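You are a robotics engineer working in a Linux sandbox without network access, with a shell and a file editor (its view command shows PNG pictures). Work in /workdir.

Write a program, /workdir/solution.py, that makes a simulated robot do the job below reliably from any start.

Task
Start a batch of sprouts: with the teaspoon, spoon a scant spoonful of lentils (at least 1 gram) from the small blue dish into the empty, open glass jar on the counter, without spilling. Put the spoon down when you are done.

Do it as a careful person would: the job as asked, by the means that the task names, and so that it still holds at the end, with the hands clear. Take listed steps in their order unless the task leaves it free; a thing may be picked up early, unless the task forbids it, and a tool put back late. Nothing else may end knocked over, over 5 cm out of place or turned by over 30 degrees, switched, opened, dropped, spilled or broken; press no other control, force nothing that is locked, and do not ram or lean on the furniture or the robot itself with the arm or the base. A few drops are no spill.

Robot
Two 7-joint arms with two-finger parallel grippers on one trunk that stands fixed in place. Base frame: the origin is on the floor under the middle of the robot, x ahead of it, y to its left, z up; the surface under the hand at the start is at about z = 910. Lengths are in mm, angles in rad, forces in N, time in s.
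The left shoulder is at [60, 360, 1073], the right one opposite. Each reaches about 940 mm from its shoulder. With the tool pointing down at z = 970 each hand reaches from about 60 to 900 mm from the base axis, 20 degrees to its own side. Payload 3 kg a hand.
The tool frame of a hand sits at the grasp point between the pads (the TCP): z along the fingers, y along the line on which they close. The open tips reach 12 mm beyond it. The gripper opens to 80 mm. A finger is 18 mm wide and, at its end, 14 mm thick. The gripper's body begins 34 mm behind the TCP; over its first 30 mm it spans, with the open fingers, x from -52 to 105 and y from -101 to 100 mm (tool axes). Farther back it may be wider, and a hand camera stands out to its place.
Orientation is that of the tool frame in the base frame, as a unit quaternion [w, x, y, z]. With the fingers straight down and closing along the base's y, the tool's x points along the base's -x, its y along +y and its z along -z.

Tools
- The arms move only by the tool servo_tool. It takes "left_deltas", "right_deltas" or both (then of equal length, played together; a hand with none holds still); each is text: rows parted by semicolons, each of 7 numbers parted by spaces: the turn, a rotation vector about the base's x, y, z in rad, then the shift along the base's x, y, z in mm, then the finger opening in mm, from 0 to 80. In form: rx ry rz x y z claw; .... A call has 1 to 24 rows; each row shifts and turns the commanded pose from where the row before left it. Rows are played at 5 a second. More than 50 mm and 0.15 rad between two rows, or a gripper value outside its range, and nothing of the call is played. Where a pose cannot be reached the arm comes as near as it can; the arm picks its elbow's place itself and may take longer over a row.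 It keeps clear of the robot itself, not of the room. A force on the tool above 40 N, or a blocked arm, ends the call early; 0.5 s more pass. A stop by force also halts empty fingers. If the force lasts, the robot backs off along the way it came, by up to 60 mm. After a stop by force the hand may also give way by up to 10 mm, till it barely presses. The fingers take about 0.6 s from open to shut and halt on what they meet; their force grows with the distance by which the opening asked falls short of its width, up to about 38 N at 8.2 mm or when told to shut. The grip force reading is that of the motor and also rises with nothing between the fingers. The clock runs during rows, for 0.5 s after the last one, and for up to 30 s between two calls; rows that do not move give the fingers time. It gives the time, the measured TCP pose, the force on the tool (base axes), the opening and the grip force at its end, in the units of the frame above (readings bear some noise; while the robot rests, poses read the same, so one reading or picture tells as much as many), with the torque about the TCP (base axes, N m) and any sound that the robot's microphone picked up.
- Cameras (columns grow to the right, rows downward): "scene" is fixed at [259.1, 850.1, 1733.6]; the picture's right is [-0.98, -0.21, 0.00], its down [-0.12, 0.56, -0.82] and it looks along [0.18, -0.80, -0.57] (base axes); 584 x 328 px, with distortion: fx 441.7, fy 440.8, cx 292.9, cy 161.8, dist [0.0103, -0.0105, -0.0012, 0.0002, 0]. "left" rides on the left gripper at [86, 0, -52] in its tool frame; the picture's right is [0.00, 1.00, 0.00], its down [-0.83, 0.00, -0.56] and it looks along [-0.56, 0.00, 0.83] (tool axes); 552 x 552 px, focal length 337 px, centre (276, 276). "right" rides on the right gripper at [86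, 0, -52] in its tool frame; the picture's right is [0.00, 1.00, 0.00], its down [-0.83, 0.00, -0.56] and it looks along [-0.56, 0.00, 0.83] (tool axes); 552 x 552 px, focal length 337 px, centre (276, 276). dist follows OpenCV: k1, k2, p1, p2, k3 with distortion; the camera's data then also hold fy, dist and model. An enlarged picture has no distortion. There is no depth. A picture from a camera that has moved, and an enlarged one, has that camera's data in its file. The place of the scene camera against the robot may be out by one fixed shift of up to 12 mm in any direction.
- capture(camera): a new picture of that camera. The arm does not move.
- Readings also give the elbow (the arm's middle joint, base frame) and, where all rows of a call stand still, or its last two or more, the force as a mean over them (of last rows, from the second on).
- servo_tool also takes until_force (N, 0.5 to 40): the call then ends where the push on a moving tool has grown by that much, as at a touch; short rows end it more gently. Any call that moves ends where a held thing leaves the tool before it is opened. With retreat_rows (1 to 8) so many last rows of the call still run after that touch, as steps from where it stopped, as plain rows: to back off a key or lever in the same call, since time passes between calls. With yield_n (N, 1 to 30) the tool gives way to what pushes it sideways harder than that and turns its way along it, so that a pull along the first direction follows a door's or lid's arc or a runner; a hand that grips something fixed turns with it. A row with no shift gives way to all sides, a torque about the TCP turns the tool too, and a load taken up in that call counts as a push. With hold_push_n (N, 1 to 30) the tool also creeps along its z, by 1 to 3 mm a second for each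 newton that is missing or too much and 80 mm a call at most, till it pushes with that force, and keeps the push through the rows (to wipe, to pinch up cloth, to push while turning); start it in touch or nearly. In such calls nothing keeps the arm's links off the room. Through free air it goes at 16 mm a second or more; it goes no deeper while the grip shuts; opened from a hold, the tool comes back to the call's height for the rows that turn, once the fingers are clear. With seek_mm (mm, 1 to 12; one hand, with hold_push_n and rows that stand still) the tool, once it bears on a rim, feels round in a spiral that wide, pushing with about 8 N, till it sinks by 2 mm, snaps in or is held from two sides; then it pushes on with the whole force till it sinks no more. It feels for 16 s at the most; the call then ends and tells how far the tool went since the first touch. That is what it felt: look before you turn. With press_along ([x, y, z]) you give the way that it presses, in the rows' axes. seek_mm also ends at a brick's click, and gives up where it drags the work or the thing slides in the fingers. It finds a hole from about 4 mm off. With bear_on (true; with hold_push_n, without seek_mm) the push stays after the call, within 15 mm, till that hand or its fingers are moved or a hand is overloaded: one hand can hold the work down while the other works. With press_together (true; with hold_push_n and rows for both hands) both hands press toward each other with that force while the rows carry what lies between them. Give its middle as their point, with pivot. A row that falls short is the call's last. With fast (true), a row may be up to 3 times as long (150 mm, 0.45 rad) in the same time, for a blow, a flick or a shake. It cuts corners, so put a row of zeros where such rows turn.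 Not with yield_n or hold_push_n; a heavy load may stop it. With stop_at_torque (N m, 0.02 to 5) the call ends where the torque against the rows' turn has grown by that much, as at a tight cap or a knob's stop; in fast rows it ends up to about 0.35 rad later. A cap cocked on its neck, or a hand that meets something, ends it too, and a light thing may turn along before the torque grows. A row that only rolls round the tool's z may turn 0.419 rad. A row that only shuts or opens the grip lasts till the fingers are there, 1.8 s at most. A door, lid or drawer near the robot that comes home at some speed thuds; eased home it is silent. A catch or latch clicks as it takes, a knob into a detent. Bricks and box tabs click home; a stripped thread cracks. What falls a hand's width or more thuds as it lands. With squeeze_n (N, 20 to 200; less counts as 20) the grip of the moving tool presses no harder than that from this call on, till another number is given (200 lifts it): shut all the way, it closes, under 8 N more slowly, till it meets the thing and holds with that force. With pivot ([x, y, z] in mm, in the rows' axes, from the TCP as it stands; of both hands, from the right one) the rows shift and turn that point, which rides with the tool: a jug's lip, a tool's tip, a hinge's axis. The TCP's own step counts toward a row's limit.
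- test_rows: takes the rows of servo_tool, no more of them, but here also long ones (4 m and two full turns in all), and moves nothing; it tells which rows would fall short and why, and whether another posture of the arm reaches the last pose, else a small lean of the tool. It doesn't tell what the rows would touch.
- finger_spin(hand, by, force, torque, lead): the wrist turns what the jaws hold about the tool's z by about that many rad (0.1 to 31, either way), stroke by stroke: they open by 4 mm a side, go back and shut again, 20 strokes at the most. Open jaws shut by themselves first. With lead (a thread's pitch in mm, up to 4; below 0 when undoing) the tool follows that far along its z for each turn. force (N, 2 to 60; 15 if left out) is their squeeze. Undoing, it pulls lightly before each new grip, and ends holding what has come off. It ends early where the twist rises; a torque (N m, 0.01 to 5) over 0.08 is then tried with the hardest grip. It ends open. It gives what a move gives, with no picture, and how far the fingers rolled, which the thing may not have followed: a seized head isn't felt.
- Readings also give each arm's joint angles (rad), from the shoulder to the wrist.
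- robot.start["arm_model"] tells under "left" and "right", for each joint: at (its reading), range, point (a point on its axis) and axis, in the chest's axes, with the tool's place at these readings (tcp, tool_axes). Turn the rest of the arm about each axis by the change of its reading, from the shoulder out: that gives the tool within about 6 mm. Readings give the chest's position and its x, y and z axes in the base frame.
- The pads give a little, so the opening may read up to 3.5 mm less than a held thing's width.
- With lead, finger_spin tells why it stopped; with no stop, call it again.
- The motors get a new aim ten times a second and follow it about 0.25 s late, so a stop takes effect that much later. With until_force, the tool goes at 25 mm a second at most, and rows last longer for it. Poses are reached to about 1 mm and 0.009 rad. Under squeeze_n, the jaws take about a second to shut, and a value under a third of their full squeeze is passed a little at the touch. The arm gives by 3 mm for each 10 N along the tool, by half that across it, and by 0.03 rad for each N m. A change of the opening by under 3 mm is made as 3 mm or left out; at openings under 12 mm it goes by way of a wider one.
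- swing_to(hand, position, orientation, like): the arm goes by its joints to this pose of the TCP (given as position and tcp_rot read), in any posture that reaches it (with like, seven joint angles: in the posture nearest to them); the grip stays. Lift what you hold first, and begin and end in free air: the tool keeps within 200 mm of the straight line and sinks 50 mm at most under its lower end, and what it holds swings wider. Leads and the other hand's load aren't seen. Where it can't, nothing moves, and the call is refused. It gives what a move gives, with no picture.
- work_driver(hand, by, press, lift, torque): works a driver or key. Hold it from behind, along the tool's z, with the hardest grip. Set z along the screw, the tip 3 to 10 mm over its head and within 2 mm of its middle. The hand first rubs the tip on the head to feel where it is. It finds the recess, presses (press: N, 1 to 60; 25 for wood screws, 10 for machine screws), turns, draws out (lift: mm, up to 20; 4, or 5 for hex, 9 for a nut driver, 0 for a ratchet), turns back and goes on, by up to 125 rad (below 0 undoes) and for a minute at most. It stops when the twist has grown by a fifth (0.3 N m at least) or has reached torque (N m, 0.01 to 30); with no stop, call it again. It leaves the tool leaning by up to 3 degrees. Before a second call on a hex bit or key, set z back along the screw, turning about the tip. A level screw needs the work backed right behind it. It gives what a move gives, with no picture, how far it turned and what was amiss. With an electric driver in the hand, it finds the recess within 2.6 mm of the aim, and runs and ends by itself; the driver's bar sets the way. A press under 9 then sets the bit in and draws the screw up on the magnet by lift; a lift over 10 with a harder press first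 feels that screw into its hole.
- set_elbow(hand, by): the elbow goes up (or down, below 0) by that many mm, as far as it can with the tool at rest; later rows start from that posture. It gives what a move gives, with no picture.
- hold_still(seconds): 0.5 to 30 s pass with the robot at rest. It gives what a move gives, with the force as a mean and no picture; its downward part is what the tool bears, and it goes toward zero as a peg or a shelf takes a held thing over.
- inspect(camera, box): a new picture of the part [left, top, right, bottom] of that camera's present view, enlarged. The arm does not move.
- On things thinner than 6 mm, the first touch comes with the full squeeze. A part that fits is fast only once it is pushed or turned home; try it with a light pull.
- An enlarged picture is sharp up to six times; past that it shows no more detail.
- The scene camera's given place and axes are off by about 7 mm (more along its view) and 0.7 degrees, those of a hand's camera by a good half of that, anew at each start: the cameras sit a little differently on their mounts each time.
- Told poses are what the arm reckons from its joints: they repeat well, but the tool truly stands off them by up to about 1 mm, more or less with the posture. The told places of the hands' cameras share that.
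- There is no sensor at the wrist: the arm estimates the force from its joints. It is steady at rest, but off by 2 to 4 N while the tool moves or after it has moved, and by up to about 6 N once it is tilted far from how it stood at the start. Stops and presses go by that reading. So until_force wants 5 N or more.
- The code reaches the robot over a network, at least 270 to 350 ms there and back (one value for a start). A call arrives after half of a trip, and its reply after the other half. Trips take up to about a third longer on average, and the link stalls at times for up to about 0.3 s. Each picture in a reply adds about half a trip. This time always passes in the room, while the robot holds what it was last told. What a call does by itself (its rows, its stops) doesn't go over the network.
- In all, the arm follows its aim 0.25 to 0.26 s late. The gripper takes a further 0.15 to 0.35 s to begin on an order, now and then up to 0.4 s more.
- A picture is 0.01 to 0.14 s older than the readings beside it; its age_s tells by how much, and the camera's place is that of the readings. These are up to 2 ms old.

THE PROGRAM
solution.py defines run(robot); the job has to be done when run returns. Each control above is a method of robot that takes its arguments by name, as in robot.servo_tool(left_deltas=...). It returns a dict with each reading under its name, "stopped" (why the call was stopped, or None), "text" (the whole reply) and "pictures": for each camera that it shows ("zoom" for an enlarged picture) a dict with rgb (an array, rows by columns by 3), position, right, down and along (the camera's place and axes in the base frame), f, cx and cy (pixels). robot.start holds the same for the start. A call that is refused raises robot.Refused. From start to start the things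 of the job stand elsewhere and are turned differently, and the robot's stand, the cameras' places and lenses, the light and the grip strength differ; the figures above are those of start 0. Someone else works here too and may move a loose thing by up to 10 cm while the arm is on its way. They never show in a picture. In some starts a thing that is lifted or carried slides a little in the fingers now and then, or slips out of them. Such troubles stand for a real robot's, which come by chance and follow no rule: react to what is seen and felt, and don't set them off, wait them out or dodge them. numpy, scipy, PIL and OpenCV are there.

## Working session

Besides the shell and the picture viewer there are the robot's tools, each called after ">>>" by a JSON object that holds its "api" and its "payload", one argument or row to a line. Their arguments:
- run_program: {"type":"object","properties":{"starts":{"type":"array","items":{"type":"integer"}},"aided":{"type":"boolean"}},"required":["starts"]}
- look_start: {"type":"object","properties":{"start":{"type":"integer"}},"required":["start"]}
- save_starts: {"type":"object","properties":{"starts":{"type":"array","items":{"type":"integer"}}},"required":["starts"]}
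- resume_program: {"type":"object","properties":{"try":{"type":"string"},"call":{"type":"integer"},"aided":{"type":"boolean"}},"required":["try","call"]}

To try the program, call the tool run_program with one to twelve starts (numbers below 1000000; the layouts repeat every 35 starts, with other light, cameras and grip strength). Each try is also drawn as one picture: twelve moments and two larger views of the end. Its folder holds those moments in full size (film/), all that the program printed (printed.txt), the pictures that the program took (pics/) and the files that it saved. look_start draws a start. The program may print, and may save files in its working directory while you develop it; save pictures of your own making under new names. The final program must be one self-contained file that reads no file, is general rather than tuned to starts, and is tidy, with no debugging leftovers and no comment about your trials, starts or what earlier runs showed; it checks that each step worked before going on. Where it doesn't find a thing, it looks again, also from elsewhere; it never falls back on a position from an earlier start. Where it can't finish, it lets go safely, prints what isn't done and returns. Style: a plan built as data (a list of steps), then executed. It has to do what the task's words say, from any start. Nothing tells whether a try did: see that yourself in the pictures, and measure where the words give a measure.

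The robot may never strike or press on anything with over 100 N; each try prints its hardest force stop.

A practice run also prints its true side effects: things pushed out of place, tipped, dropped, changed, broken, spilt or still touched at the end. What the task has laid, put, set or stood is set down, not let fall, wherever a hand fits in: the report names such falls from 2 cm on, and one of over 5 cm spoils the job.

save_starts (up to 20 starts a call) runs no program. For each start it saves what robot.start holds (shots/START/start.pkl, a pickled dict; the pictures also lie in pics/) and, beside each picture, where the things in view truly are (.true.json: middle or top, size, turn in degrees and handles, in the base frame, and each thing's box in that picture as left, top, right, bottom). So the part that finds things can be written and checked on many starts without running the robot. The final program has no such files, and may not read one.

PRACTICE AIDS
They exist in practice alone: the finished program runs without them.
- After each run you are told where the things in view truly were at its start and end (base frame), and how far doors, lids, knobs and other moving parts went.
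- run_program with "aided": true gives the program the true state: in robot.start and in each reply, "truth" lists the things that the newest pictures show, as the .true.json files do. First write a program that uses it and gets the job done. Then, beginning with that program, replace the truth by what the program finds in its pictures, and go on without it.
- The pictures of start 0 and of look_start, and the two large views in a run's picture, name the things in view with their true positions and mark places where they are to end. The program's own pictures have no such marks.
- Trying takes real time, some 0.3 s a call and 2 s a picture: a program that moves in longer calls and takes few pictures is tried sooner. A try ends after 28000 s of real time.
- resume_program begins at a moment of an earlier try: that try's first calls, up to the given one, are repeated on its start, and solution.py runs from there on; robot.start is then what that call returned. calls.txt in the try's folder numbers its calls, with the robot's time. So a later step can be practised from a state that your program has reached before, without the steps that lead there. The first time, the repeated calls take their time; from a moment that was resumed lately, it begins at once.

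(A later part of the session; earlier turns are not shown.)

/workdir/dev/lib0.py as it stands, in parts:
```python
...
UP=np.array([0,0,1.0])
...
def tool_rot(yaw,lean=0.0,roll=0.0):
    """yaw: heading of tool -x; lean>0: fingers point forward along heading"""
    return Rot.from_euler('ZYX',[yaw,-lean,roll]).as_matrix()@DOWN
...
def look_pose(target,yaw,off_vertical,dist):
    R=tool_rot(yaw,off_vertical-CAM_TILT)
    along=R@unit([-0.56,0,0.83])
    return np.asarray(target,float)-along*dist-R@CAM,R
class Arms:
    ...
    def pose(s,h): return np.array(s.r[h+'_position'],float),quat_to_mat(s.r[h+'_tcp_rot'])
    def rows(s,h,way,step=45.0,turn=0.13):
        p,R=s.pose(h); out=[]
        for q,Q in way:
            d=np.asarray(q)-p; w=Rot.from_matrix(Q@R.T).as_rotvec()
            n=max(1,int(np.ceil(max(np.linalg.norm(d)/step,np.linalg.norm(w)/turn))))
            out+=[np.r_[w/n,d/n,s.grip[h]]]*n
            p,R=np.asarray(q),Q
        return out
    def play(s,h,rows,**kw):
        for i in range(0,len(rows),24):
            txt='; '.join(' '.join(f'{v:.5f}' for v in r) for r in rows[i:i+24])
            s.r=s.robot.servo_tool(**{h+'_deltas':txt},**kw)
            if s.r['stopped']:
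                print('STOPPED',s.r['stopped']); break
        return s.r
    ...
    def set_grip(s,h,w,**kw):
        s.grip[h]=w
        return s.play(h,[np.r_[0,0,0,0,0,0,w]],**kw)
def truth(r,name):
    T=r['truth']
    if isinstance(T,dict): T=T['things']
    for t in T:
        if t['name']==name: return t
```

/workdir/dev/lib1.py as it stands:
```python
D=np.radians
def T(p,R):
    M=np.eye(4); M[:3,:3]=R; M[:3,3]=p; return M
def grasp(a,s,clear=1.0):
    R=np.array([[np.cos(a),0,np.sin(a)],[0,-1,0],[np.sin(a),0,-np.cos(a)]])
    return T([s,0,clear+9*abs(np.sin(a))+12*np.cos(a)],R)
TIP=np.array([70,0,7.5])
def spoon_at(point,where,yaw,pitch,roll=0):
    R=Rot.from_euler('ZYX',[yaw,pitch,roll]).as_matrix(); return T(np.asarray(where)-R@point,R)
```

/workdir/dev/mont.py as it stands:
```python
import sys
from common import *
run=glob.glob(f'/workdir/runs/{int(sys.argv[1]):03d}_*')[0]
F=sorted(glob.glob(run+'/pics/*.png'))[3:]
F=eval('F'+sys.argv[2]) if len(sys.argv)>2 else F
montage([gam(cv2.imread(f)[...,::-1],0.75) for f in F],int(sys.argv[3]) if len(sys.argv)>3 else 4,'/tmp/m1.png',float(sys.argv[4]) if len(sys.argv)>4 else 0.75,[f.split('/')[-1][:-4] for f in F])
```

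```bash
cd /workdir/dev; cat > p4.py <<'E'
def run(robot):
    A=Arms(robot)
    def go(M,**k): return A.play('right',A.rows('right',[(M[:3,3],M[:3,:3])],k.pop('step',45)),**k)
    def tr(): return truth(A.r,'teaspoon')
    lift=lambda M,h:T([0,0,h],np.eye(3))@M
    A.go('left',np.array([400,450,1300.]),tool_rot(0))
    sp=truth(robot.start,'teaspoon')
    A.go('right',np.array([450,-250,1250.]),tool_rot(D(90)))
    A.grip['right']=30
    for a,s,sq in TESTS:
        for k in range(2):
            c=np.array(sp['centre']); c[2]=910; yaw=D(sp['yaw'])
            S=spoon_at(np.zeros(3),c,yaw,0); G=grasp(D(a),s)
            go(lift(S@G,30))
            if k==0: sp=truth(robot.capture(camera='right'),'teaspoon')
        go(lift(S@G,3))
        go(lift(S@G,-6),step=1,until_force=6)
        p,R=A.pose('right')
        A.go('right',p+[0,0,0.5],R)
        A.set_grip('right',0,squeeze_n=sq)
        H=T(*A.pose('right')); t0=A.r['clock']
        o=f'RES {a} {s} {sq} F{A.r["right_grasp_force"]}:'
        for k in range(10):
            go(lift(H,(15,35)[k%2]),step=2)
            t=tr(); rel=np.array(t['centre'])-A.pose('right')[0]-(c+[0,0,7]-H[:3,3])
            o+=f" |{A.r['right_opening']} {t['tilt']} {rel[0]:.0f} {t['foot_top_z'][1]-t['foot_top_z'][0]:.0f}"
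            if A.r['right_opening']<1: o+=f' LOST {A.r["clock"]-t0:.0f}s'; break
        print(o)
        if A.r['right_opening']>1: robot.capture(camera='right'); go(lift(H,1),step=10)
        A.set_grip('right',30)
E
(cat lib0.py lib1.py; echo "TESTS=[(0,-20,200),(0,-32,200),(0,-32,20),(35,-20,20),(35,-20,200),(35,-30,20),(35,-30,200)]"; cat p4.py) | sed "s/print('STOPPED',s.r\['stopped'\]); break/break/" > ../solution.py
```

```text
(no output)
```

>>> {"api": "run_program", "payload": {
  "starts": [22,30],
  "aided": true
}}

```text
start 22: the program ran to its end; ended at 278 s after 132 calls; force stops 0; side effects: none; picture: runs/007_start22/film.png
truly, at the start (base frame, mm): teaspoon middle [530.0, -90.0, 917.0], turned 0.0 degrees; lentil dish middle [619.0, 5.0, 933.0], turned 46.0 degrees; mason jar middle [541.0, 196.0, 996.0], turned -43.0 degrees; radish seed dish middle [730.0, -140.0, 933.0], turned -90.0 degrees; kitchen scale tare button middle [618.0, -371.0, 929.0], slid to -0.0 (shut 0.0, open 2.0)
truly, at the end (base frame, mm): teaspoon middle [513.0, -92.0, 917.0], turned 0.0 degrees; lentil dish middle [619.0, 5.0, 933.0], turned 46.0 degrees; mason jar middle [541.0, 196.0, 996.0], turned -43.0 degrees; radish seed dish middle [730.0, -140.0, 933.0], turned -90.0 degrees; mesh lid middle [750.0, 100.0, 919.0], turned -90.0 degrees; measuring cup middle [880.0, -35.0, 936.0], turned 10.0 degrees
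truly, parts that move: kitchen scale tare button slides from 0 (shut) to 2 (open) mm: -0 at the start, -0 to -0 on the way, -0 at the end
RES 0 -20 200 F31.7: |5.9 0 0 14 |5.9 0 -0 13 |5.9 0 -0 15 |5.9 0 0 14 |5.9 0 0 15 |5.9 0 -0 15 |5.9 0 0 15 |5.9 0 -0 15 |5.5 4 -4 25 |5.5 4 -3 24
RES 0 -32 200 F31.9: |7.0 0 0 13 |7.0 0 -0 14 |7.0 0 0 14 |7.0 0 0 14 |7.0 0 0 14 |7.0 0 0 15 |7.0 0 0 14 |7.0 0 -0 14 |7.0 1 0 15 |7.0 1 0 15
RES 0 -32 20 F25.0: |7.4 0 0 14 |7.4 0 0 14 |7.4 0 -0 14 |7.4 0 -0 14 |7.4 0 -0 14 |7.4 0 -0 14 |7.4 0 -0 14 |7.4 0 -0 14 |7.4 0 0 15 |7.4 0 -0 15
RES 35 -20 20 F20.0: |5.9 1 0 14 |5.9 1 1 15 |5.9 1 0 14 |5.9 1 0 15 |5.9 1 1 15 |5.9 1 0 15 |5.9 1 1 15 |5.9 1 1 15 |5.9 1 0 15 |5.9 1 0 15
RES 35 -20 200 F32.4: |5.9 0 -0 13 |5.9 0 0 14 |5.9 0 0 14 |5.9 0 1 14 |5.9 0 -0 14 |5.9 0 0 14 |5.9 0 0 14 |5.9 0 0 14 |5.9 0 1 14 |5.9 0 0 14
RES 35 -30 20 F26.6: |6.7 1 -0 15 |0.0 1 -11 14 LOST 5s
RES 35 -30 200 F32.6: |6.7 0 1 13 |6.7 0 0 13 |6.7 0 1 14 |6.7 0 0 14 |6.7 0 0 14 |6.7 0 0 14 |6.7 0 0 13 |6.7 0 1 14 |6.7 0 0 14 |6.7 0 0 14

start 30: the program ran to its end; ended at 300 s after 142 calls; force stops 0; side effects: none; picture: runs/007_start30/film.png
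truly, at the start (base frame, mm): teaspoon middle [583.0, -213.0, 917.0], turned -15.0 degrees; lentil dish middle [616.0, -20.0, 933.0], turned -84.0 degrees; mason jar middle [595.0, 111.0, 996.0], turned 94.0 degrees; kitchen scale tare button middle [618.0, -471.0, 929.0], slid to -0.0 (shut 0.0, open 2.0); radish seed dish middle [730.0, -240.0, 933.0], turned -90.0 degrees; kitchen scale middle [700.0, -410.0, 919.0], turned -86.0 degrees
truly, at the end (base frame, mm): teaspoon middle [572.0, -211.0, 917.0], turned -15.0 degrees; lentil dish middle [616.0, -20.0, 933.0], turned -84.0 degrees; mason jar middle [595.0, 111.0, 996.0], turned 94.0 degrees; radish seed dish middle [730.0, -240.0, 933.0], turned -90.0 degrees; kitchen scale middle [700.0, -410.0, 919.0], turned -86.0 degrees; kitchen scale tare button middle [618.0, -471.0, 929.0], slid to -0.0 (shut 0.0, open 2.0); mesh lid middle [750.0, 0.0, 919.0], turned -90.0 degrees; measuring cup middle [880.0, -135.0, 936.0], turned 10.0 degrees
truly, parts that move: kitchen scale tare button slides from 0 (shut) to 2 (open) mm: -0 at the start, -0 to -0 on the way, -0 at the end; dial turns from 0 (shut) to 355 (open) degrees: 0 at the start, 0 to 0 on the way, 0 at the end
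RES 0 -20 200 F25.6: |6.0 0 0 15 |6.0 1 -0 15 |6.0 1 0 15 |6.0 1 0 16 |6.0 1 -0 15 |6.0 1 1 16 |6.0 1 0 16 |6.0 1 0 16 |6.0 1 0 16 |6.0 1 1 17
RES 0 -32 200 F25.8: |7.3 0 0 14 |7.3 0 -0 14 |7.3 0 -1 14 |7.3 0 0 14 |7.3 0 0 15 |7.3 0 -0 14 |7.3 0 -1 15 |7.3 0 -1 14 |7.3 0 -0 15 |7.3 0 -0 15
RES 0 -32 20 F21.2: |7.3 9 -1 34 |7.3 9 -1 35 |7.3 9 -1 34 |7.3 9 -1 34 |7.3 9 -0 35 |7.3 9 -1 35 |7.3 9 -3 35 |7.3 9 -3 35 |7.3 9 -3 35 |7.3 9 -3 35
RES 35 -20 20 F24.8: |6.0 2 -0 15 |6.0 2 0 15 |6.0 2 1 15 |6.0 2 0 15 |5.5 4 -3 23 |5.5 4 -3 23 |5.5 4 -3 22 |5.5 4 -3 22 |5.5 4 -4 23 |5.5 4 -3 23
RES 35 -20 200 F25.9: |6.0 0 0 13 |6.0 0 0 14 |6.0 0 -0 14 |6.0 1 -0 14 |6.0 0 1 14 |6.0 0 0 14 |6.0 0 -0 14 |5.5 3 -3 22 |5.5 3 -3 22 |5.2 8 -6 33
RES 35 -30 20 F22.5: |6.8 0 -0 14 |6.8 0 0 13 |6.8 0 -0 14 |6.8 0 0 14 |6.8 0 0 14 |6.8 0 0 14 |6.8 0 -0 14 |6.8 0 0 15 |6.8 0 0 14 |6.8 0 -1 15
RES 35 -30 200 F25.4: |6.8 1 -0 14 |6.8 1 1 15 |6.8 1 -0 14 |6.8 1 0 14 |6.8 1 -0 15 |6.8 1 0 15 |6.8 1 0 15 |6.8 1 0 15 |6.8 1 -0 15 |6.8 1 0 15
```

```bash
cd /workdir/dev; sed -i 's/for k in range(10):/for k in range(6):/; s/(15,35)\[k%2\]),step=2/(120,15)[k%2]),step=12/' p4.py
(cat lib0.py lib1.py; echo "TESTS=[(35,-30,200),(35,-20,200),(0,-25,200)]"; cat p4.py) | sed "s/print('STOPPED',s.r\['stopped'\]); break/break/" > ../solution.py
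```

```text
(no output)
```

>>> {"api": "run_program", "payload": {
  "starts": [19,25,14,34,15,33],
  "aided": true
}}

```text
start 19: the program ran to its end; ended at 93 s after 50 calls; force stops 0; side effects: none; picture: runs/008_start19/film.png
truly, at the start (base frame, mm): teaspoon middle [577.0, -123.0, 917.0], turned 18.0 degrees; lentil dish middle [621.0, 50.0, 933.0], turned -159.0 degrees; mason jar middle [520.0, 199.0, 996.0], turned -80.0 degrees; kitchen scale tare button middle [618.0, -371.0, 929.0], slid to -0.0 (shut 0.0, open 2.0); radish seed pouch middle [820.0, 314.0, 973.0]; kitchen scale middle [700.0, -310.0, 919.0], turned -86.0 degrees; mesh lid middle [750.0, 100.0, 919.0], turned -90.0 degrees; radish seed dish middle [730.0, -140.0, 933.0], turned -90.0 degrees; rag middle [718.0, 432.0, 915.0], its own corners [[575.0, 509.0, 911.0], [674.0, 295.0, 911.0], [825.0, 339.0, 924.0], [636.0, 481.0, 914.0]], 61% lying open
truly, at the end (base frame, mm): teaspoon middle [520.0, -105.0, 917.0], turned 12.0 degrees; lentil dish middle [621.0, 50.0, 933.0], turned -159.0 degrees; mason jar middle [520.0, 199.0, 996.0], turned -80.0 degrees; radish seed dish middle [730.0, -140.0, 933.0], turned -90.0 degrees; kitchen scale middle [700.0, -310.0, 919.0], turned -86.0 degrees; kitchen scale tare button middle [618.0, -371.0, 929.0], slid to -0.0 (shut 0.0, open 2.0); mesh lid middle [750.0, 100.0, 919.0], turned -90.0 degrees; measuring cup middle [880.0, -35.0, 936.0], turned 10.0 degrees
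truly, parts that move: kitchen scale tare button slides from 0 (shut) to 2 (open) mm: -0 at the start, -0 to -0 on the way, -0 at the end; dial turns from 0 (shut) to 355 (open) degrees: 0 at the start, 0 to 0 on the way, 0 at the end
RES 35 -30 200 F40.8: |6.2 2 -3 17 |6.2 2 -3 18 |6.2 2 -3 17 |6.2 2 -2 18 |6.2 1 -3 17 |6.2 2 -3 18
RES 35 -20 200 F41.1: |5.7 0 1 14 |5.7 0 1 14 |5.7 1 0 15 |5.7 1 0 14 |5.7 0 0 15 |5.7 1 1 15
RES 0 -25 200 F40.8: |6.5 0 -1 13 |6.5 0 -0 14 |6.5 0 -0 14 |6.5 0 -0 14 |6.0 3 -5 20 |6.0 3 -4 21

start 25: the program ran to its end; ended at 61 s after 36 calls; force stops 0; side effects: none; picture: runs/008_start25/film.png
truly, at the start (base frame, mm): teaspoon middle [544.0, -169.0, 917.0], turned 40.0 degrees; lentil dish middle [592.0, -31.0, 933.0], turned -76.0 degrees; mason jar middle [609.0, 123.0, 996.0], turned -155.0 degrees; radish seed dish middle [730.0, -240.0, 933.0], turned -90.0 degrees; kitchen scale middle [700.0, -410.0, 919.0], turned -86.0 degrees; kitchen scale tare button middle [618.0, -471.0, 929.0], slid to -0.0 (shut 0.0, open 2.0)
truly, at the end (base frame, mm): teaspoon middle [517.0, -192.0, 917.0], turned 40.0 degrees; lentil dish middle [592.0, -31.0, 933.0], turned -76.0 degrees; mason jar middle [609.0, 123.0, 996.0], turned -155.0 degrees; seed cupboard drawer middle [528.0, -314.0, 780.0], slid to 0.0 (shut 0.0, open 475.0); radish seed dish middle [730.0, -240.0, 933.0], turned -90.0 degrees; kitchen scale middle [700.0, -410.0, 919.0], turned -86.0 degrees; mesh lid middle [750.0, 0.0, 919.0], turned -90.0 degrees; measuring cup middle [880.0, -135.0, 936.0], turned 10.0 degrees
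truly, parts that move: kitchen scale tare button slides from 0 (shut) to 2 (open) mm: -0 at the start, -0 to -0 on the way, -0 at the end; seed cupboard drawer slides from 0 (shut) to 475 (open) mm: 0 at the start, 0 to 0 on the way, 0 at the end
RES 35 -30 200 F43.3: |0.0 0 -5 14 LOST 2s
RES 35 -20 200 F43.3: |0.0 5 -17 16 LOST 2s
RES 0 -25 200 F42.6: |6.5 0 0 14 |6.5 0 0 14 |6.5 0 -0 15 |5.9 3 -4 21 |5.9 3 -4 20 |5.9 4 -5 25

start 14: the program ran to its end; ended at 92 s after 50 calls; force stops 0; side effects: none; picture: runs/008_start14/film.png
truly, at the start (base frame, mm): teaspoon middle [539.0, -156.0, 917.0], turned 8.0 degrees; lentil dish middle [606.0, -28.0, 933.0], turned -177.0 degrees; mason jar middle [608.0, 106.0, 996.0], turned 153.0 degrees; radish seed dish middle [730.0, -240.0, 933.0], turned -90.0 degrees; radish seed pouch middle [820.0, 214.0, 973.0]; kitchen scale middle [700.0, -410.0, 919.0], turned -86.0 degrees; rag middle [718.0, 332.0, 915.0], its own corners [[575.0, 409.0, 911.0], [674.0, 195.0, 911.0], [825.0, 239.0, 924.0], [636.0, 381.0, 914.0]], 61% lying open; kitchen scale tare button middle [618.0, -471.0, 929.0], slid to -0.0 (shut 0.0, open 2.0); measuring cup middle [880.0, -135.0, 936.0], turned 10.0 degrees; mesh lid middle [750.0, 0.0, 919.0], turned -90.0 degrees
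truly, at the end (base frame, mm): teaspoon middle [540.0, -156.0, 917.0], turned 8.0 degrees; lentil dish middle [606.0, -28.0, 933.0], turned -177.0 degrees; mason jar middle [608.0, 106.0, 996.0], turned 153.0 degrees; radish seed dish middle [730.0, -240.0, 933.0], turned -90.0 degrees; mesh lid middle [750.0, 0.0, 919.0], turned -90.0 degrees; kitchen scale middle [700.0, -410.0, 919.0], turned -86.0 degrees; kitchen scale tare button middle [618.0, -471.0, 929.0], slid to -0.0 (shut 0.0, open 2.0); measuring cup middle [880.0, -135.0, 936.0], turned 10.0 degrees
truly, parts that move: kitchen scale tare button slides from 0 (shut) to 2 (open) mm: -0 at the start, -0 to -0 on the way, -0 at the end
RES 35 -30 200 F41.9: |6.4 0 1 13 |6.4 0 -0 14 |6.4 0 -0 13 |6.4 0 0 14 |6.4 0 0 14 |6.4 0 0 14
RES 35 -20 200 F42.0: |5.6 0 0 13 |5.6 0 0 14 |5.6 0 0 14 |5.6 0 0 14 |5.6 0 0 14 |5.6 0 0 15
RES 0 -25 200 F42.7: |6.4 0 0 14 |6.4 0 0 14 |6.4 0 0 14 |6.4 0 1 14 |6.4 0 0 14 |6.4 0 0 14

start 34: the program ran to its end; ended at 94 s after 50 calls; force stops 0; side effects: none; picture: runs/008_start34/film.png
truly, at the start (base frame, mm): teaspoon middle [611.0, -164.0, 917.0], turned 41.0 degrees; lentil dish middle [652.0, -5.0, 933.0], turned -133.0 degrees; mason jar middle [610.0, 135.0, 996.0], turned 16.0 degrees
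truly, at the end (base frame, mm): teaspoon middle [611.0, -163.0, 917.0], turned 41.0 degrees; lentil dish middle [652.0, -5.0, 933.0], turned -133.0 degrees; mason jar middle [610.0, 135.0, 996.0], turned 16.0 degrees; radish seed dish middle [780.0, -190.0, 933.0], turned -90.0 degrees; kitchen scale middle [750.0, -360.0, 919.0], turned -86.0 degrees; mesh lid middle [800.0, 50.0, 919.0], turned -90.0 degrees; measuring cup middle [930.0, -85.0, 936.0], turned 10.0 degrees
truly, parts that move: kitchen scale tare button slides from 0 (shut) to 2 (open) mm: -0 at the start, -0 to -0 on the way, -0 at the end; seed cupboard drawer slides from 0 (shut) to 475 (open) mm: 0 at the start, 0 to 0 on the way, 0 at the end; dial turns from 0 (shut) to 355 (open) degrees: 0 at the start, 0 to 0 on the way, 0 at the end
RES 35 -30 200 F30.1: |6.6 0 0 14 |6.6 0 -0 14 |6.6 0 -1 14 |6.6 0 -1 14 |6.6 0 -1 14 |6.6 0 0 13
RES 35 -20 200 F30.6: |5.9 1 1 14 |5.9 1 0 14 |5.9 1 0 14 |5.9 1 1 14 |5.9 1 0 15 |5.9 1 0 15
RES 0 -25 200 F30.2: |6.6 0 -0 14 |6.6 0 -0 14 |6.6 0 -1 14 |6.6 0 -1 13 |6.6 0 -1 14 |6.6 0 -1 14

start 15: the program ran to its end; ended at 92 s after 50 calls; force stops 0; side effects: none; picture: runs/008_start15/film.png
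truly, at the start (base frame, mm): teaspoon middle [641.0, -152.0, 917.0], turned -8.0 degrees; lentil dish middle [715.0, -48.0, 933.0], turned 59.0 degrees; mason jar middle [650.0, 157.0, 996.0], turned -25.0 degrees; kitchen scale tare button middle [718.0, -421.0, 929.0], slid to -0.0 (shut 0.0, open 2.0); rag middle [818.0, 382.0, 915.0], its own corners [[675.0, 459.0, 911.0], [774.0, 245.0, 911.0], [925.0, 289.0, 924.0], [736.0, 431.0, 914.0]], 61% lying open; radish seed pouch middle [920.0, 264.0, 973.0]
truly, at the end (base frame, mm): teaspoon middle [642.0, -151.0, 917.0], turned -7.0 degrees; lentil dish middle [715.0, -48.0, 933.0], turned 59.0 degrees; mason jar middle [650.0, 157.0, 996.0], turned -25.0 degrees; radish seed dish middle [830.0, -190.0, 933.0], turned -90.0 degrees; mesh lid middle [850.0, 50.0, 919.0], turned -90.0 degrees; measuring cup middle [980.0, -85.0, 936.0], turned 10.0 degrees
truly, parts that move: kitchen scale tare button slides from 0 (shut) to 2 (open) mm: -0 at the start, -0 to -0 on the way, -0 at the end
RES 35 -30 200 F44.3: |6.5 0 0 13 |6.5 0 -0 14 |6.5 0 0 14 |6.5 1 -0 14 |6.5 0 0 13 |6.5 0 0 14
RES 35 -20 200 F44.4: |5.4 0 0 14 |5.4 0 0 14 |5.4 0 -0 13 |5.4 0 -0 14 |5.4 0 -0 14 |5.4 0 -0 14
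RES 0 -25 200 F43.9: |6.5 0 -0 14 |6.5 0 1 14 |6.5 0 0 14 |6.5 0 0 15 |6.5 0 0 14 |6.5 0 -0 14

start 33: the program ran to its end; ended at 96 s after 50 calls; force stops 0; side effects: none; picture: runs/008_start33/film.png
truly, at the start (base frame, mm): teaspoon middle [580.0, -90.0, 917.0], turned 0.0 degrees; lentil dish middle [655.0, 10.0, 933.0], turned 128.0 degrees; mason jar middle [666.0, 212.0, 996.0], turned -155.0 degrees; radish seed pouch middle [870.0, 314.0, 973.0]; rag middle [768.0, 432.0, 915.0], its own corners [[625.0, 509.0, 911.0], [724.0, 295.0, 911.0], [875.0, 339.0, 924.0], [686.0, 481.0, 914.0]], 61% lying open; mesh lid middle [800.0, 100.0, 919.0], turned -90.0 degrees; kitchen scale tare button middle [668.0, -371.0, 929.0], slid to -0.0 (shut 0.0, open 2.0); kitchen scale middle [750.0, -310.0, 919.0], turned -86.0 degrees; radish seed dish middle [780.0, -140.0, 933.0], turned -90.0 degrees
truly, at the end (base frame, mm): teaspoon middle [581.0, -91.0, 917.0], turned 0.0 degrees; lentil dish middle [655.0, 10.0, 933.0], turned 128.0 degrees; mason jar middle [666.0, 212.0, 996.0], turned -155.0 degrees; radish seed dish middle [780.0, -140.0, 933.0], turned -90.0 degrees; kitchen scale middle [750.0, -310.0, 919.0], turned -86.0 degrees; kitchen scale tare button middle [668.0, -371.0, 929.0], slid to -0.0 (shut 0.0, open 2.0); mesh lid middle [800.0, 100.0, 919.0], turned -90.0 degrees; measuring cup middle [930.0, -35.0, 936.0], turned 10.0 degrees
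truly, parts that move: kitchen scale tare button slides from 0 (shut) to 2 (open) mm: -0 at the start, -0 to -0 on the way, -0 at the end
RES 35 -30 200 F36.1: |6.4 0 0 14 |6.4 0 -0 14 |6.4 0 0 14 |6.4 0 -0 14 |6.4 0 -0 14 |6.4 0 0 14
RES 35 -20 200 F36.2: |5.8 0 0 14 |5.8 0 1 13 |5.8 0 0 14 |5.8 0 0 14 |5.8 0 1 14 |5.8 0 0 14
RES 0 -25 200 F36.1: |6.6 0 1 13 |6.6 0 1 14 |6.6 0 1 14 |6.6 0 1 15 |6.6 0 0 14 |6.6 0 0 14
```

```bash
cd /workdir/dev
python3 - <<'E'
s=open('p4.py').read()
s=s.replace("for k in range(6):","last=None\n        for k in range(10):")
s=s.replace("rel=np.array(t['centre'])-A.pose('right')[0]-(c+[0,0,7]-H[:3,3])","rel=S[:3,:3].T@(np.array(t['handles'][0])-A.pose('right')[0]-(np.array(sp['handles'][0])-H[:3,3]))")
i=s.index("            o+=f\" |"); j=s.index("\n",i)
s=s[:i]+"""            now=np.array([A.r['right_opening']*8,t['tilt'],rel[0],rel[2]])
            if last is None or abs(now-last).max()>1.8: o+=f" |k{k} o{A.r['right_opening']} t{t['tilt']} x{rel[0]:.0f} z{rel[2]:.0f} h{t['foot_top_z'][1]-t['foot_top_z'][0]:.0f}"; last=now"""+s[j:]
s=s.replace("if A.r['right_opening']>1: robot.capture(camera='right'); go(lift(H,1),step=10)","if A.r['right_opening']>1: go(lift(H,3),step=10)")
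s=s.replace("(120,15)[k%2]","(140,35)[k%2]")
open('p4.py','w').write(s)
E
(cat lib0.py lib1.py; echo "TESTS=[(0,-32,200),(10,-32,200),(10,-32,20),(0,-32,20),(15,-25,200),(10,-25,20)]"; cat p4.py) | sed "s/print('STOPPED',s.r\['stopped'\]); break/break/" > ../solution.py
```

```text
(no output)
```

>>> {"api": "run_program", "payload": {
  "starts": [19,25,22,30],
  "aided": true
}}

```text
start 19: the program ran to its end; ended at 160 s after 85 calls; force stops 0; side effects: none; picture: runs/009_start19/film.png
truly, at the start (base frame, mm): teaspoon middle [577.0, -123.0, 917.0], turned 18.0 degrees; lentil dish middle [621.0, 50.0, 933.0], turned -159.0 degrees; mason jar middle [520.0, 199.0, 996.0], turned -80.0 degrees; kitchen scale tare button middle [618.0, -371.0, 929.0], slid to -0.0 (shut 0.0, open 2.0); radish seed pouch middle [820.0, 314.0, 973.0]; kitchen scale middle [700.0, -310.0, 919.0], turned -86.0 degrees; mesh lid middle [750.0, 100.0, 919.0], turned -90.0 degrees; radish seed dish middle [730.0, -140.0, 933.0], turned -90.0 degrees; rag middle [718.0, 432.0, 915.0], its own corners [[575.0, 509.0, 911.0], [674.0, 295.0, 911.0], [825.0, 339.0, 924.0], [636.0, 481.0, 914.0]], 61% lying open
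truly, at the end (base frame, mm): teaspoon middle [388.0, -74.0, 917.0], turned 7.0 degrees; lentil dish middle [621.0, 50.0, 933.0], turned -159.0 degrees; mason jar middle [520.0, 199.0, 996.0], turned -80.0 degrees; radish seed dish middle [730.0, -140.0, 933.0], turned -90.0 degrees; kitchen scale tare button middle [618.0, -371.0, 929.0], slid to -0.0 (shut 0.0, open 2.0); kitchen scale middle [700.0, -310.0, 919.0], turned -86.0 degrees; mesh lid middle [750.0, 100.0, 919.0], turned -90.0 degrees
truly, parts that move: kitchen scale tare button slides from 0 (shut) to 2 (open) mm: -0 at the start, -0 to -0 on the way, -0 at the end; dial turns from 0 (shut) to 355 (open) degrees: 0 at the start, 0 to 0 on the way, 0 at the end
RES 0 -32 200 F40.8: |k0 o7.3 t0 x0 z-0 h15 |k5 o7.0 t3 x-3 z-1 h22 |k9 o6.5 t5 x-6 z-2 h27
RES 10 -32 200 F41.0: |k0 o0.0 t0 x-43 z-104 h14 LOST 2s
RES 10 -32 20 F33.4: |k0 o7.0 t0 x0 z0 h14 |k4 o6.5 t3 x-4 z-1 h21 |k7 o6.2 t5 x-7 z-2 h25
RES 0 -32 20 F19.8: |k0 o3.4 t0 x-4 z-49 h14 |k1 o0.0 t0 x-5 z-35 h14 LOST 3s
RES 15 -25 200 F40.6: |k0 o0.0 t6 x-19 z-81 h18 LOST 2s
RES 10 -25 20 F35.7: |k0 o6.5 t0 x-0 z0 h14 |k1 o6.2 t2 x-3 z-1 h18 |k8 o0.0 t3 x-36 z-89 h16 LOST 23s

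start 25: the program ran to its end; ended at 114 s after 67 calls; force stops 0; side effects: none; picture: runs/009_start25/film.png
truly, at the start (base frame, mm): teaspoon middle [544.0, -169.0, 917.0], turned 40.0 degrees; lentil dish middle [592.0, -31.0, 933.0], turned -76.0 degrees; mason jar middle [609.0, 123.0, 996.0], turned -155.0 degrees; radish seed dish middle [730.0, -240.0, 933.0], turned -90.0 degrees; kitchen scale middle [700.0, -410.0, 919.0], turned -86.0 degrees; kitchen scale tare button middle [618.0, -471.0, 929.0], slid to -0.0 (shut 0.0, open 2.0)
truly, at the end (base frame, mm): teaspoon middle [370.0, -361.0, 917.0], turned -145.0 degrees; lentil dish middle [592.0, -31.0, 933.0], turned -76.0 degrees; mason jar middle [609.0, 123.0, 996.0], turned -155.0 degrees; seed cupboard drawer middle [528.0, -314.0, 780.0], slid to 0.0 (shut 0.0, open 475.0); kitchen scale middle [700.0, -410.0, 919.0], turned -86.0 degrees; radish seed dish middle [730.0, -240.0, 933.0], turned -90.0 degrees
truly, parts that move: kitchen scale tare button slides from 0 (shut) to 2 (open) mm: -0 at the start, -0 to -0 on the way, -0 at the end; seed cupboard drawer slides from 0 (shut) to 475 (open) mm: 0 at the start, 0 to 0 on the way, 0 at the end
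RES 0 -32 200 F43.3: |k0 o7.1 t0 x-0 z0 h14 |k5 o6.8 t2 x-4 z-1 h19
RES 10 -32 200 F43.0: |k0 o0.0 t9 x-90 z-130 h20 LOST 3s
RES 10 -32 20 F35.4: |k0 o3.4 t3 x-10 z-61 h16 |k1 o0.0 t0 x-9 z-34 h14 LOST 3s
RES 0 -32 20 F35.2: |k0 o0.0 t5 x-9 z-63 h18 LOST 2s
RES 15 -25 200 F43.4: |k0 o0.0 t2 x-38 z-87 h14 LOST 2s
RES 10 -25 20 F37.8: |k0 o0.0 t3 x-64 z-142 h16 LOST 3s

start 22: the program ran to its end; ended at 220 s after 107 calls; force stops 0; side effects: none; picture: runs/009_start22/film.png
truly, at the start (base frame, mm): teaspoon middle [530.0, -90.0, 917.0], turned 0.0 degrees; lentil dish middle [619.0, 5.0, 933.0], turned 46.0 degrees; mason jar middle [541.0, 196.0, 996.0], turned -43.0 degrees; radish seed dish middle [730.0, -140.0, 933.0], turned -90.0 degrees; kitchen scale tare button middle [618.0, -371.0, 929.0], slid to -0.0 (shut 0.0, open 2.0)
truly, at the end (base frame, mm): teaspoon middle [482.0, -88.0, 917.0], turned 0.0 degrees; lentil dish middle [619.0, 5.0, 933.0], turned 46.0 degrees; mason jar middle [541.0, 196.0, 996.0], turned -43.0 degrees; radish seed dish middle [730.0, -140.0, 933.0], turned -90.0 degrees; mesh lid middle [750.0, 100.0, 919.0], turned -90.0 degrees; measuring cup middle [880.0, -35.0, 936.0], turned 10.0 degrees
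truly, parts that move: kitchen scale tare button slides from 0 (shut) to 2 (open) mm: -0 at the start, -0 to -0 on the way, -0 at the end
RES 0 -32 200 F32.1: |k0 o7.0 t4 x-3 z-2 h23
RES 10 -32 200 F32.1: |k0 o7.0 t3 x-2 z-1 h20 |k7 o6.3 t4 x-6 z-2 h23
RES 10 -32 20 F24.4: |k0 o7.0 t0 x-0 z0 h14 |k2 o7.0 t4 x-3 z-2 h22 |k3 o6.7 t5 x-4 z-2 h27 |k5 o6.7 t7 x-6 z-3 h30 |k9 o6.3 t10 x-10 z-3 h38
RES 0 -32 20 F24.3: |k0 o7.4 t0 x-0 z-1 h13 |k3 o7.0 t3 x-2 z-1 h20 |k6 o7.0 t7 x-4 z-2 h30
RES 15 -25 200 F32.3: |k0 o6.7 t0 x-0 z-0 h14 |k3 o6.3 t2 x-2 z-1 h18 |k6 o5.5 t6 x-7 z-1 h27
RES 10 -25 20 F26.8: |k0 o1.5 t0 x-15 z-63 h14 |k1 o0.0 t0 x-16 z-35 h14 LOST 3s

start 30: the program ran to its end; ended at 219 s after 106 calls; force stops 0; side effects: none; picture: runs/009_start30/film.png
truly, at the start (base frame, mm): teaspoon middle [583.0, -213.0, 917.0], turned -15.0 degrees; lentil dish middle [616.0, -20.0, 933.0], turned -84.0 degrees; mason jar middle [595.0, 111.0, 996.0], turned 94.0 degrees; kitchen scale tare button middle [618.0, -471.0, 929.0], slid to -0.0 (shut 0.0, open 2.0); radish seed dish middle [730.0, -240.0, 933.0], turned -90.0 degrees; kitchen scale middle [700.0, -410.0, 919.0], turned -86.0 degrees
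truly, at the end (base frame, mm): teaspoon middle [544.0, -203.0, 917.0], turned -15.0 degrees; lentil dish middle [616.0, -20.0, 933.0], turned -84.0 degrees; mason jar middle [595.0, 111.0, 996.0], turned 94.0 degrees; radish seed dish middle [730.0, -240.0, 933.0], turned -90.0 degrees; kitchen scale middle [700.0, -410.0, 919.0], turned -86.0 degrees; kitchen scale tare button middle [618.0, -471.0, 929.0], slid to -0.0 (shut 0.0, open 2.0); mesh lid middle [750.0, 0.0, 919.0], turned -90.0 degrees; measuring cup middle [880.0, -135.0, 936.0], turned 10.0 degrees
truly, parts that move: kitchen scale tare button slides from 0 (shut) to 2 (open) mm: -0 at the start, -0 to -0 on the way, -0 at the end; dial turns from 0 (shut) to 355 (open) degrees: 0 at the start, 0 to 0 on the way, 0 at the end
RES 0 -32 200 F25.6: |k0 o7.3 t0 x0 z-1 h14
RES 10 -32 200 F26.1: |k0 o7.3 t0 x0 z-0 h14 |k4 o7.0 t4 x-4 z-2 h23 |k8 o6.5 t5 x-7 z-3 h27
RES 10 -32 20 F22.3: |k0 o7.3 t0 x0 z-1 h14 |k2 o7.0 t5 x-3 z-2 h26 |k5 o6.5 t9 x-7 z-4 h37 |k6 o6.5 t11 x-9 z-4 h40 |k9 o6.2 t13 x-12 z-4 h46
RES 0 -32 20 F20.7: |k0 o7.3 t0 x1 z-1 h13
RES 15 -25 200 F26.3: |k0 o6.5 t0 x-0 z-0 h14 |k1 o6.5 t3 x-3 z-2 h20 |k2 o6.2 t4 x-5 z-1 h24
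RES 10 -25 20 F23.5: |k0 o0.0 t6 x-12 z-66 h18 LOST 2s
```

```bash
cd /workdir/dev
cat > p5.py <<'E'
def run(robot):
    A=Arms(robot)
    sp=truth(robot.start,'teaspoon'); di=truth(robot.start,'lentil dish'); ja=truth(robot.start,'mason jar')
    c=np.array(sp['centre']); c[2]=910; yaw=D(sp['yaw']); d=np.array(di['centre']); d[2]=910; j=np.array(ja['centre']); j[2]=1082
    def go(M,**k): return A.go('right',M[:3,3],M[:3,:3],**k)
    def show(tag):
        r=robot.inspect(camera='right',box=[106,0,446,340]); t=truth(r,'teaspoon'); u=truth(r,'lentil dish')
        print(tag,{k:v for k,v in t.items() if k not in('box','size','name','handles')},u and {k:v for k,v in u.items() if k not in('box','size','name','foot_top_z')},A.r['right_ft_force'],A.r['right_opening'])
    S=spoon_at(np.zeros(3),c,yaw,0); G=grasp(D(35),-30)
    lift=lambda M,h:T([0,0,h],np.eye(3))@M
    A.go('left',np.array([400,450,1300.]),tool_rot(0))
    A.go('right',np.array([450,-200,1250.]),tool_rot(D(90)))
    A.grip['right']=30
    go(lift(S@G,100)); go(lift(S@G,3))
    go(lift(S@G,-6),step=1,until_force=6)
    p,R=A.pose('right')
    A.go('right',p+[0,0,0.5],R)
    r=A.set_grip('right',0)
    H=T(*A.pose('right')); G=np.linalg.inv(S)@H
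    go(lift(H,80),step=20)
    hd=D(35); e=np.array([np.cos(hd),np.sin(hd),0])
    W=lambda x,z,pitch:spoon_at(TIP,d+e*x+UP*z,hd,D(pitch))@G
    go(W(-5,70,50)); show('over dish')
    go(W(-5,25,50),step=10)
    for x,z,pi in [(-3,10,50),(12,9,42),(28,9,34),(31,16,28),(32,30,18),(32,60,0)]:
        go(W(x,z,pi),step=4,turn=0.03); show(f'scoop {x} {z} {pi}')
    go(W(32,220,0),step=20); show('up')
E
cat lib0.py lib1.py p5.py > ../solution.py
```

```text
(no output)
```

>>> {"api": "run_program", "payload": {
  "starts": [33],
  "aided": true
}}

```text
start 33: the program ran to its end; ended at 43 s after 25 calls; force stops 0; side effects: teaspoon is still touched; something was spilt; picture: runs/010_start33/film.png
truly, at the start (base frame, mm): teaspoon middle [580.0, -90.0, 917.0], turned 0.0 degrees; lentil dish middle [655.0, 10.0, 933.0], turned 128.0 degrees; mason jar middle [666.0, 212.0, 996.0], turned -155.0 degrees; radish seed pouch middle [870.0, 314.0, 973.0]; rag middle [768.0, 432.0, 915.0], its own corners [[625.0, 509.0, 911.0], [724.0, 295.0, 911.0], [875.0, 339.0, 924.0], [686.0, 481.0, 914.0]], 61% lying open; mesh lid middle [800.0, 100.0, 919.0], turned -90.0 degrees; kitchen scale tare button middle [668.0, -371.0, 929.0], slid to -0.0 (shut 0.0, open 2.0); kitchen scale middle [750.0, -310.0, 919.0], turned -86.0 degrees; radish seed dish middle [780.0, -140.0, 933.0], turned -90.0 degrees
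truly, at the end (base frame, mm): teaspoon middle [624.0, -11.0, 1129.0], turned 36.0 degrees; lentil dish middle [655.0, 10.0, 933.0], turned 128.0 degrees; mason jar middle [666.0, 212.0, 996.0], turned -155.0 degrees; radish seed dish middle [780.0, -140.0, 933.0], turned -90.0 degrees; mesh lid middle [800.0, 100.0, 919.0], turned -90.0 degrees; measuring cup middle [930.0, -35.0, 936.0], turned 10.0 degrees; kitchen scale middle [750.0, -310.0, 919.0], turned -86.0 degrees; kitchen scale tare button middle [668.0, -371.0, 929.0], slid to -0.0 (shut 0.0, open 2.0)
truly, parts that move: kitchen scale tare button slides from 0 (shut) to 2 (open) mm: -0 at the start, -0 to -0 on the way, -0 at the end
STOPPED stopped in row 9 (right hand): the force on the tool changed by as much as was asked; the commanded pose now lies on the row's line, as far along as the tool got
t=14.3 go right [550. -90. 920.] err [ 0.2 -0.2  5.3] [ 0.003  0.002 -0.001] F [-0.1, -1.4, 1.6] open 30.2
over dish {'centre': [614.0, -19.0, 1034.0], 'yaw': 35.0, 'tilt': 50, 'foot_top_z': [976.0, 1092.0]} {'centre': [655.0, 10.0, 933.0], 'yaw': 128.0, 'tilt': 0} [0.2, -1.4, -0.6] 6.4
scoop -3 10 50 {'centre': [615.0, -18.0, 974.0], 'yaw': 36.0, 'tilt': 50, 'foot_top_z': [917.0, 1032.0]} {'centre': [655.0, 10.0, 933.0], 'yaw': 128.0, 'tilt': 0} [-1.8, 0.9, 1.6] 6.4
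scoop 12 9 42 {'centre': [623.0, -14.0, 965.0], 'yaw': 36.0, 'tilt': 42, 'foot_top_z': [913.0, 1017.0]} {'centre': [655.0, 10.0, 933.0], 'yaw': 128.0, 'tilt': 0} [0.3, -1.3, 0.4] 6.4
scoop 28 9 34 {'centre': [631.0, -7.0, 958.0], 'yaw': 36.0, 'tilt': 34, 'foot_top_z': [913.0, 1002.0]} {'centre': [655.0, 10.0, 933.0], 'yaw': 128.0, 'tilt': 0} [-0.1, -0.3, -0.6] 6.4
scoop 31 16 28 {'centre': [630.0, -8.0, 958.0], 'yaw': 36.0, 'tilt': 28, 'foot_top_z': [919.0, 997.0]} {'centre': [655.0, 10.0, 933.0], 'yaw': 128.0, 'tilt': 0} [0.1, 0.4, -1.2] 6.4
scoop 32 30 18 {'centre': [627.0, -11.0, 961.0], 'yaw': 35.0, 'tilt': 18, 'foot_top_z': [933.0, 989.0]} {'centre': [655.0, 10.0, 933.0], 'yaw': 128.0, 'tilt': 0} [0.2, 1.5, -0.9] 6.4
scoop 32 60 0 {'centre': [624.0, -11.0, 969.0], 'yaw': 36.0, 'tilt': 0, 'foot_top_z': [962.0, 977.0]} {'centre': [655.0, 10.0, 933.0], 'yaw': 128.0, 'tilt': 0} [2.1, -1.5, 0.4] 6.4
up {'centre': [624.0, -11.0, 1130.0], 'yaw': 36.0, 'tilt': 0, 'foot_top_z': [1122.0, 1137.0]} {'centre': [655.0, 10.0, 933.0], 'yaw': 128.0, 'tilt': 0} [-0.5, -1.2, 0.1] 6.4
```

```bash
cd /workdir/dev; python3 mont.py 10 '[:]' 4 0.7
```

```text
(no output)
```

View /tmp/m1.png

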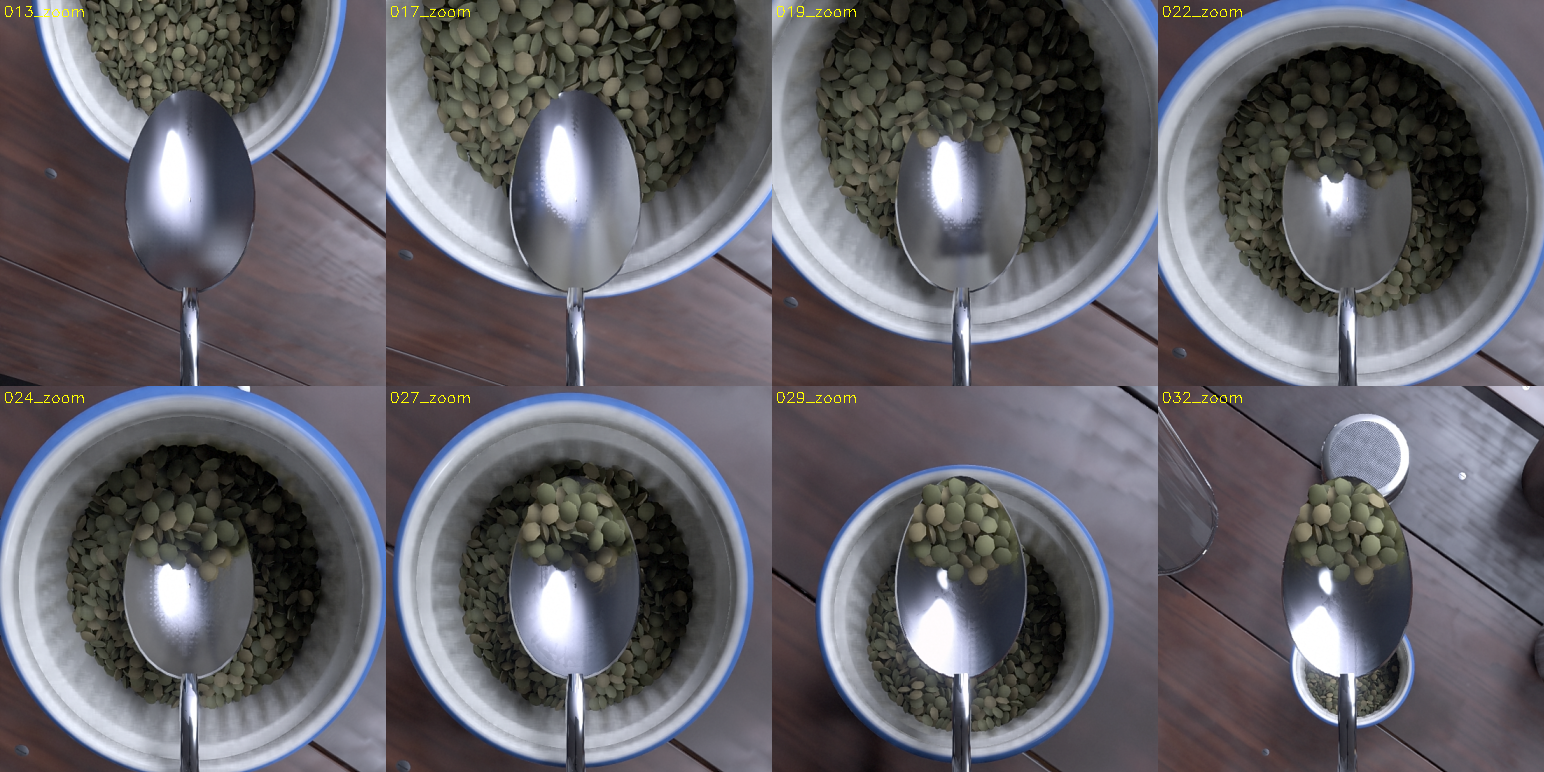

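```bash
cd /workdir/dev; sed -n '1,/go(lift(H,80),step=20)/p' p5.py > p5head.py; cat p5head.py > p6.py; cat >> p6.py <<'E'
    for n,hd in enumerate([35,0,-30,20,-10]):
        hd=D(hd); e=np.array([np.cos(hd),np.sin(hd),0])
        W=lambda x,z,pitch:spoon_at(TIP,d+e*x+UP*z,hd,D(pitch))@G
        way=lambda L:[(W(*a)[:3,3],W(*a)[:3,:3]) for a in L]
        go(W(-12,70,55)); go(W(-12,25,58),step=10)
        A.play('right',A.rows('right',way([(-9,7,56),(12,7,43),(31,7,32),(33,16,26),(35,30,15),(37,45,3),(36,62,-12)]),4,0.04))
        show('load')
        go(W(32,80,0),step=10)
        spot=np.array([735+(n%2)*55,-255-n*27,928.])
        P=lambda z,pitch,dx=0:spoon_at(TIP,spot+[dx,0,z],0,D(pitch))@G
        go(P(62,0),step=20,turn=0.06); go(P(12,12),step=10); go(P(4,30),step=10,turn=0.05); go(P(4,70,-25),step=3,turn=0.04); go(P(60,60,-25))
        robot.inspect(camera='right',box=[106,0,446,340])
        go(P(70,30,-25))
    r=A.go('right',*look_pose([750,-310,928],np.pi,D(-5),300)); robot.inspect(camera='right',box=[126,0,426,300])
    A.go('right',*look_pose([670,-310,928],np.pi,D(-5),300)); robot.inspect(camera='right',box=[126,0,426,300])
    A.go('right',*look_pose([720,-190,928],np.pi,D(-5),300)); robot.inspect(camera='right',box=[300,110,540,350])
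    hd=0; e=np.array([1,0,0.])
    go(W(10,70,45)); go(W(10,12,45),step=10)
    for z in range(8,-2,-1):
        go(W(10,z,45),step=1); t=truth(A.r,'teaspoon'); H=T(*A.pose('right'))
        print(z,(H@np.linalg.inv(G)@np.r_[TIP,1])[2].round(1),t['tilt'],t['foot_top_z'],A.r['right_ft_force'])
    go(W(10,14,45)); go(W(28,14,36),step=3)
    for x in range(31,42):
        go(W(x,14,36),step=1); t=truth(A.r,'teaspoon'); u=truth(robot.capture(camera='scene') if x==31 else A.r,'lentil dish')
        print(x,t['tilt'],t['foot_top_z'],u['centre'],A.r['right_ft_force'])
E
cat lib0.py lib1.py p6.py > ../solution.py
```

```text
(no output)
```

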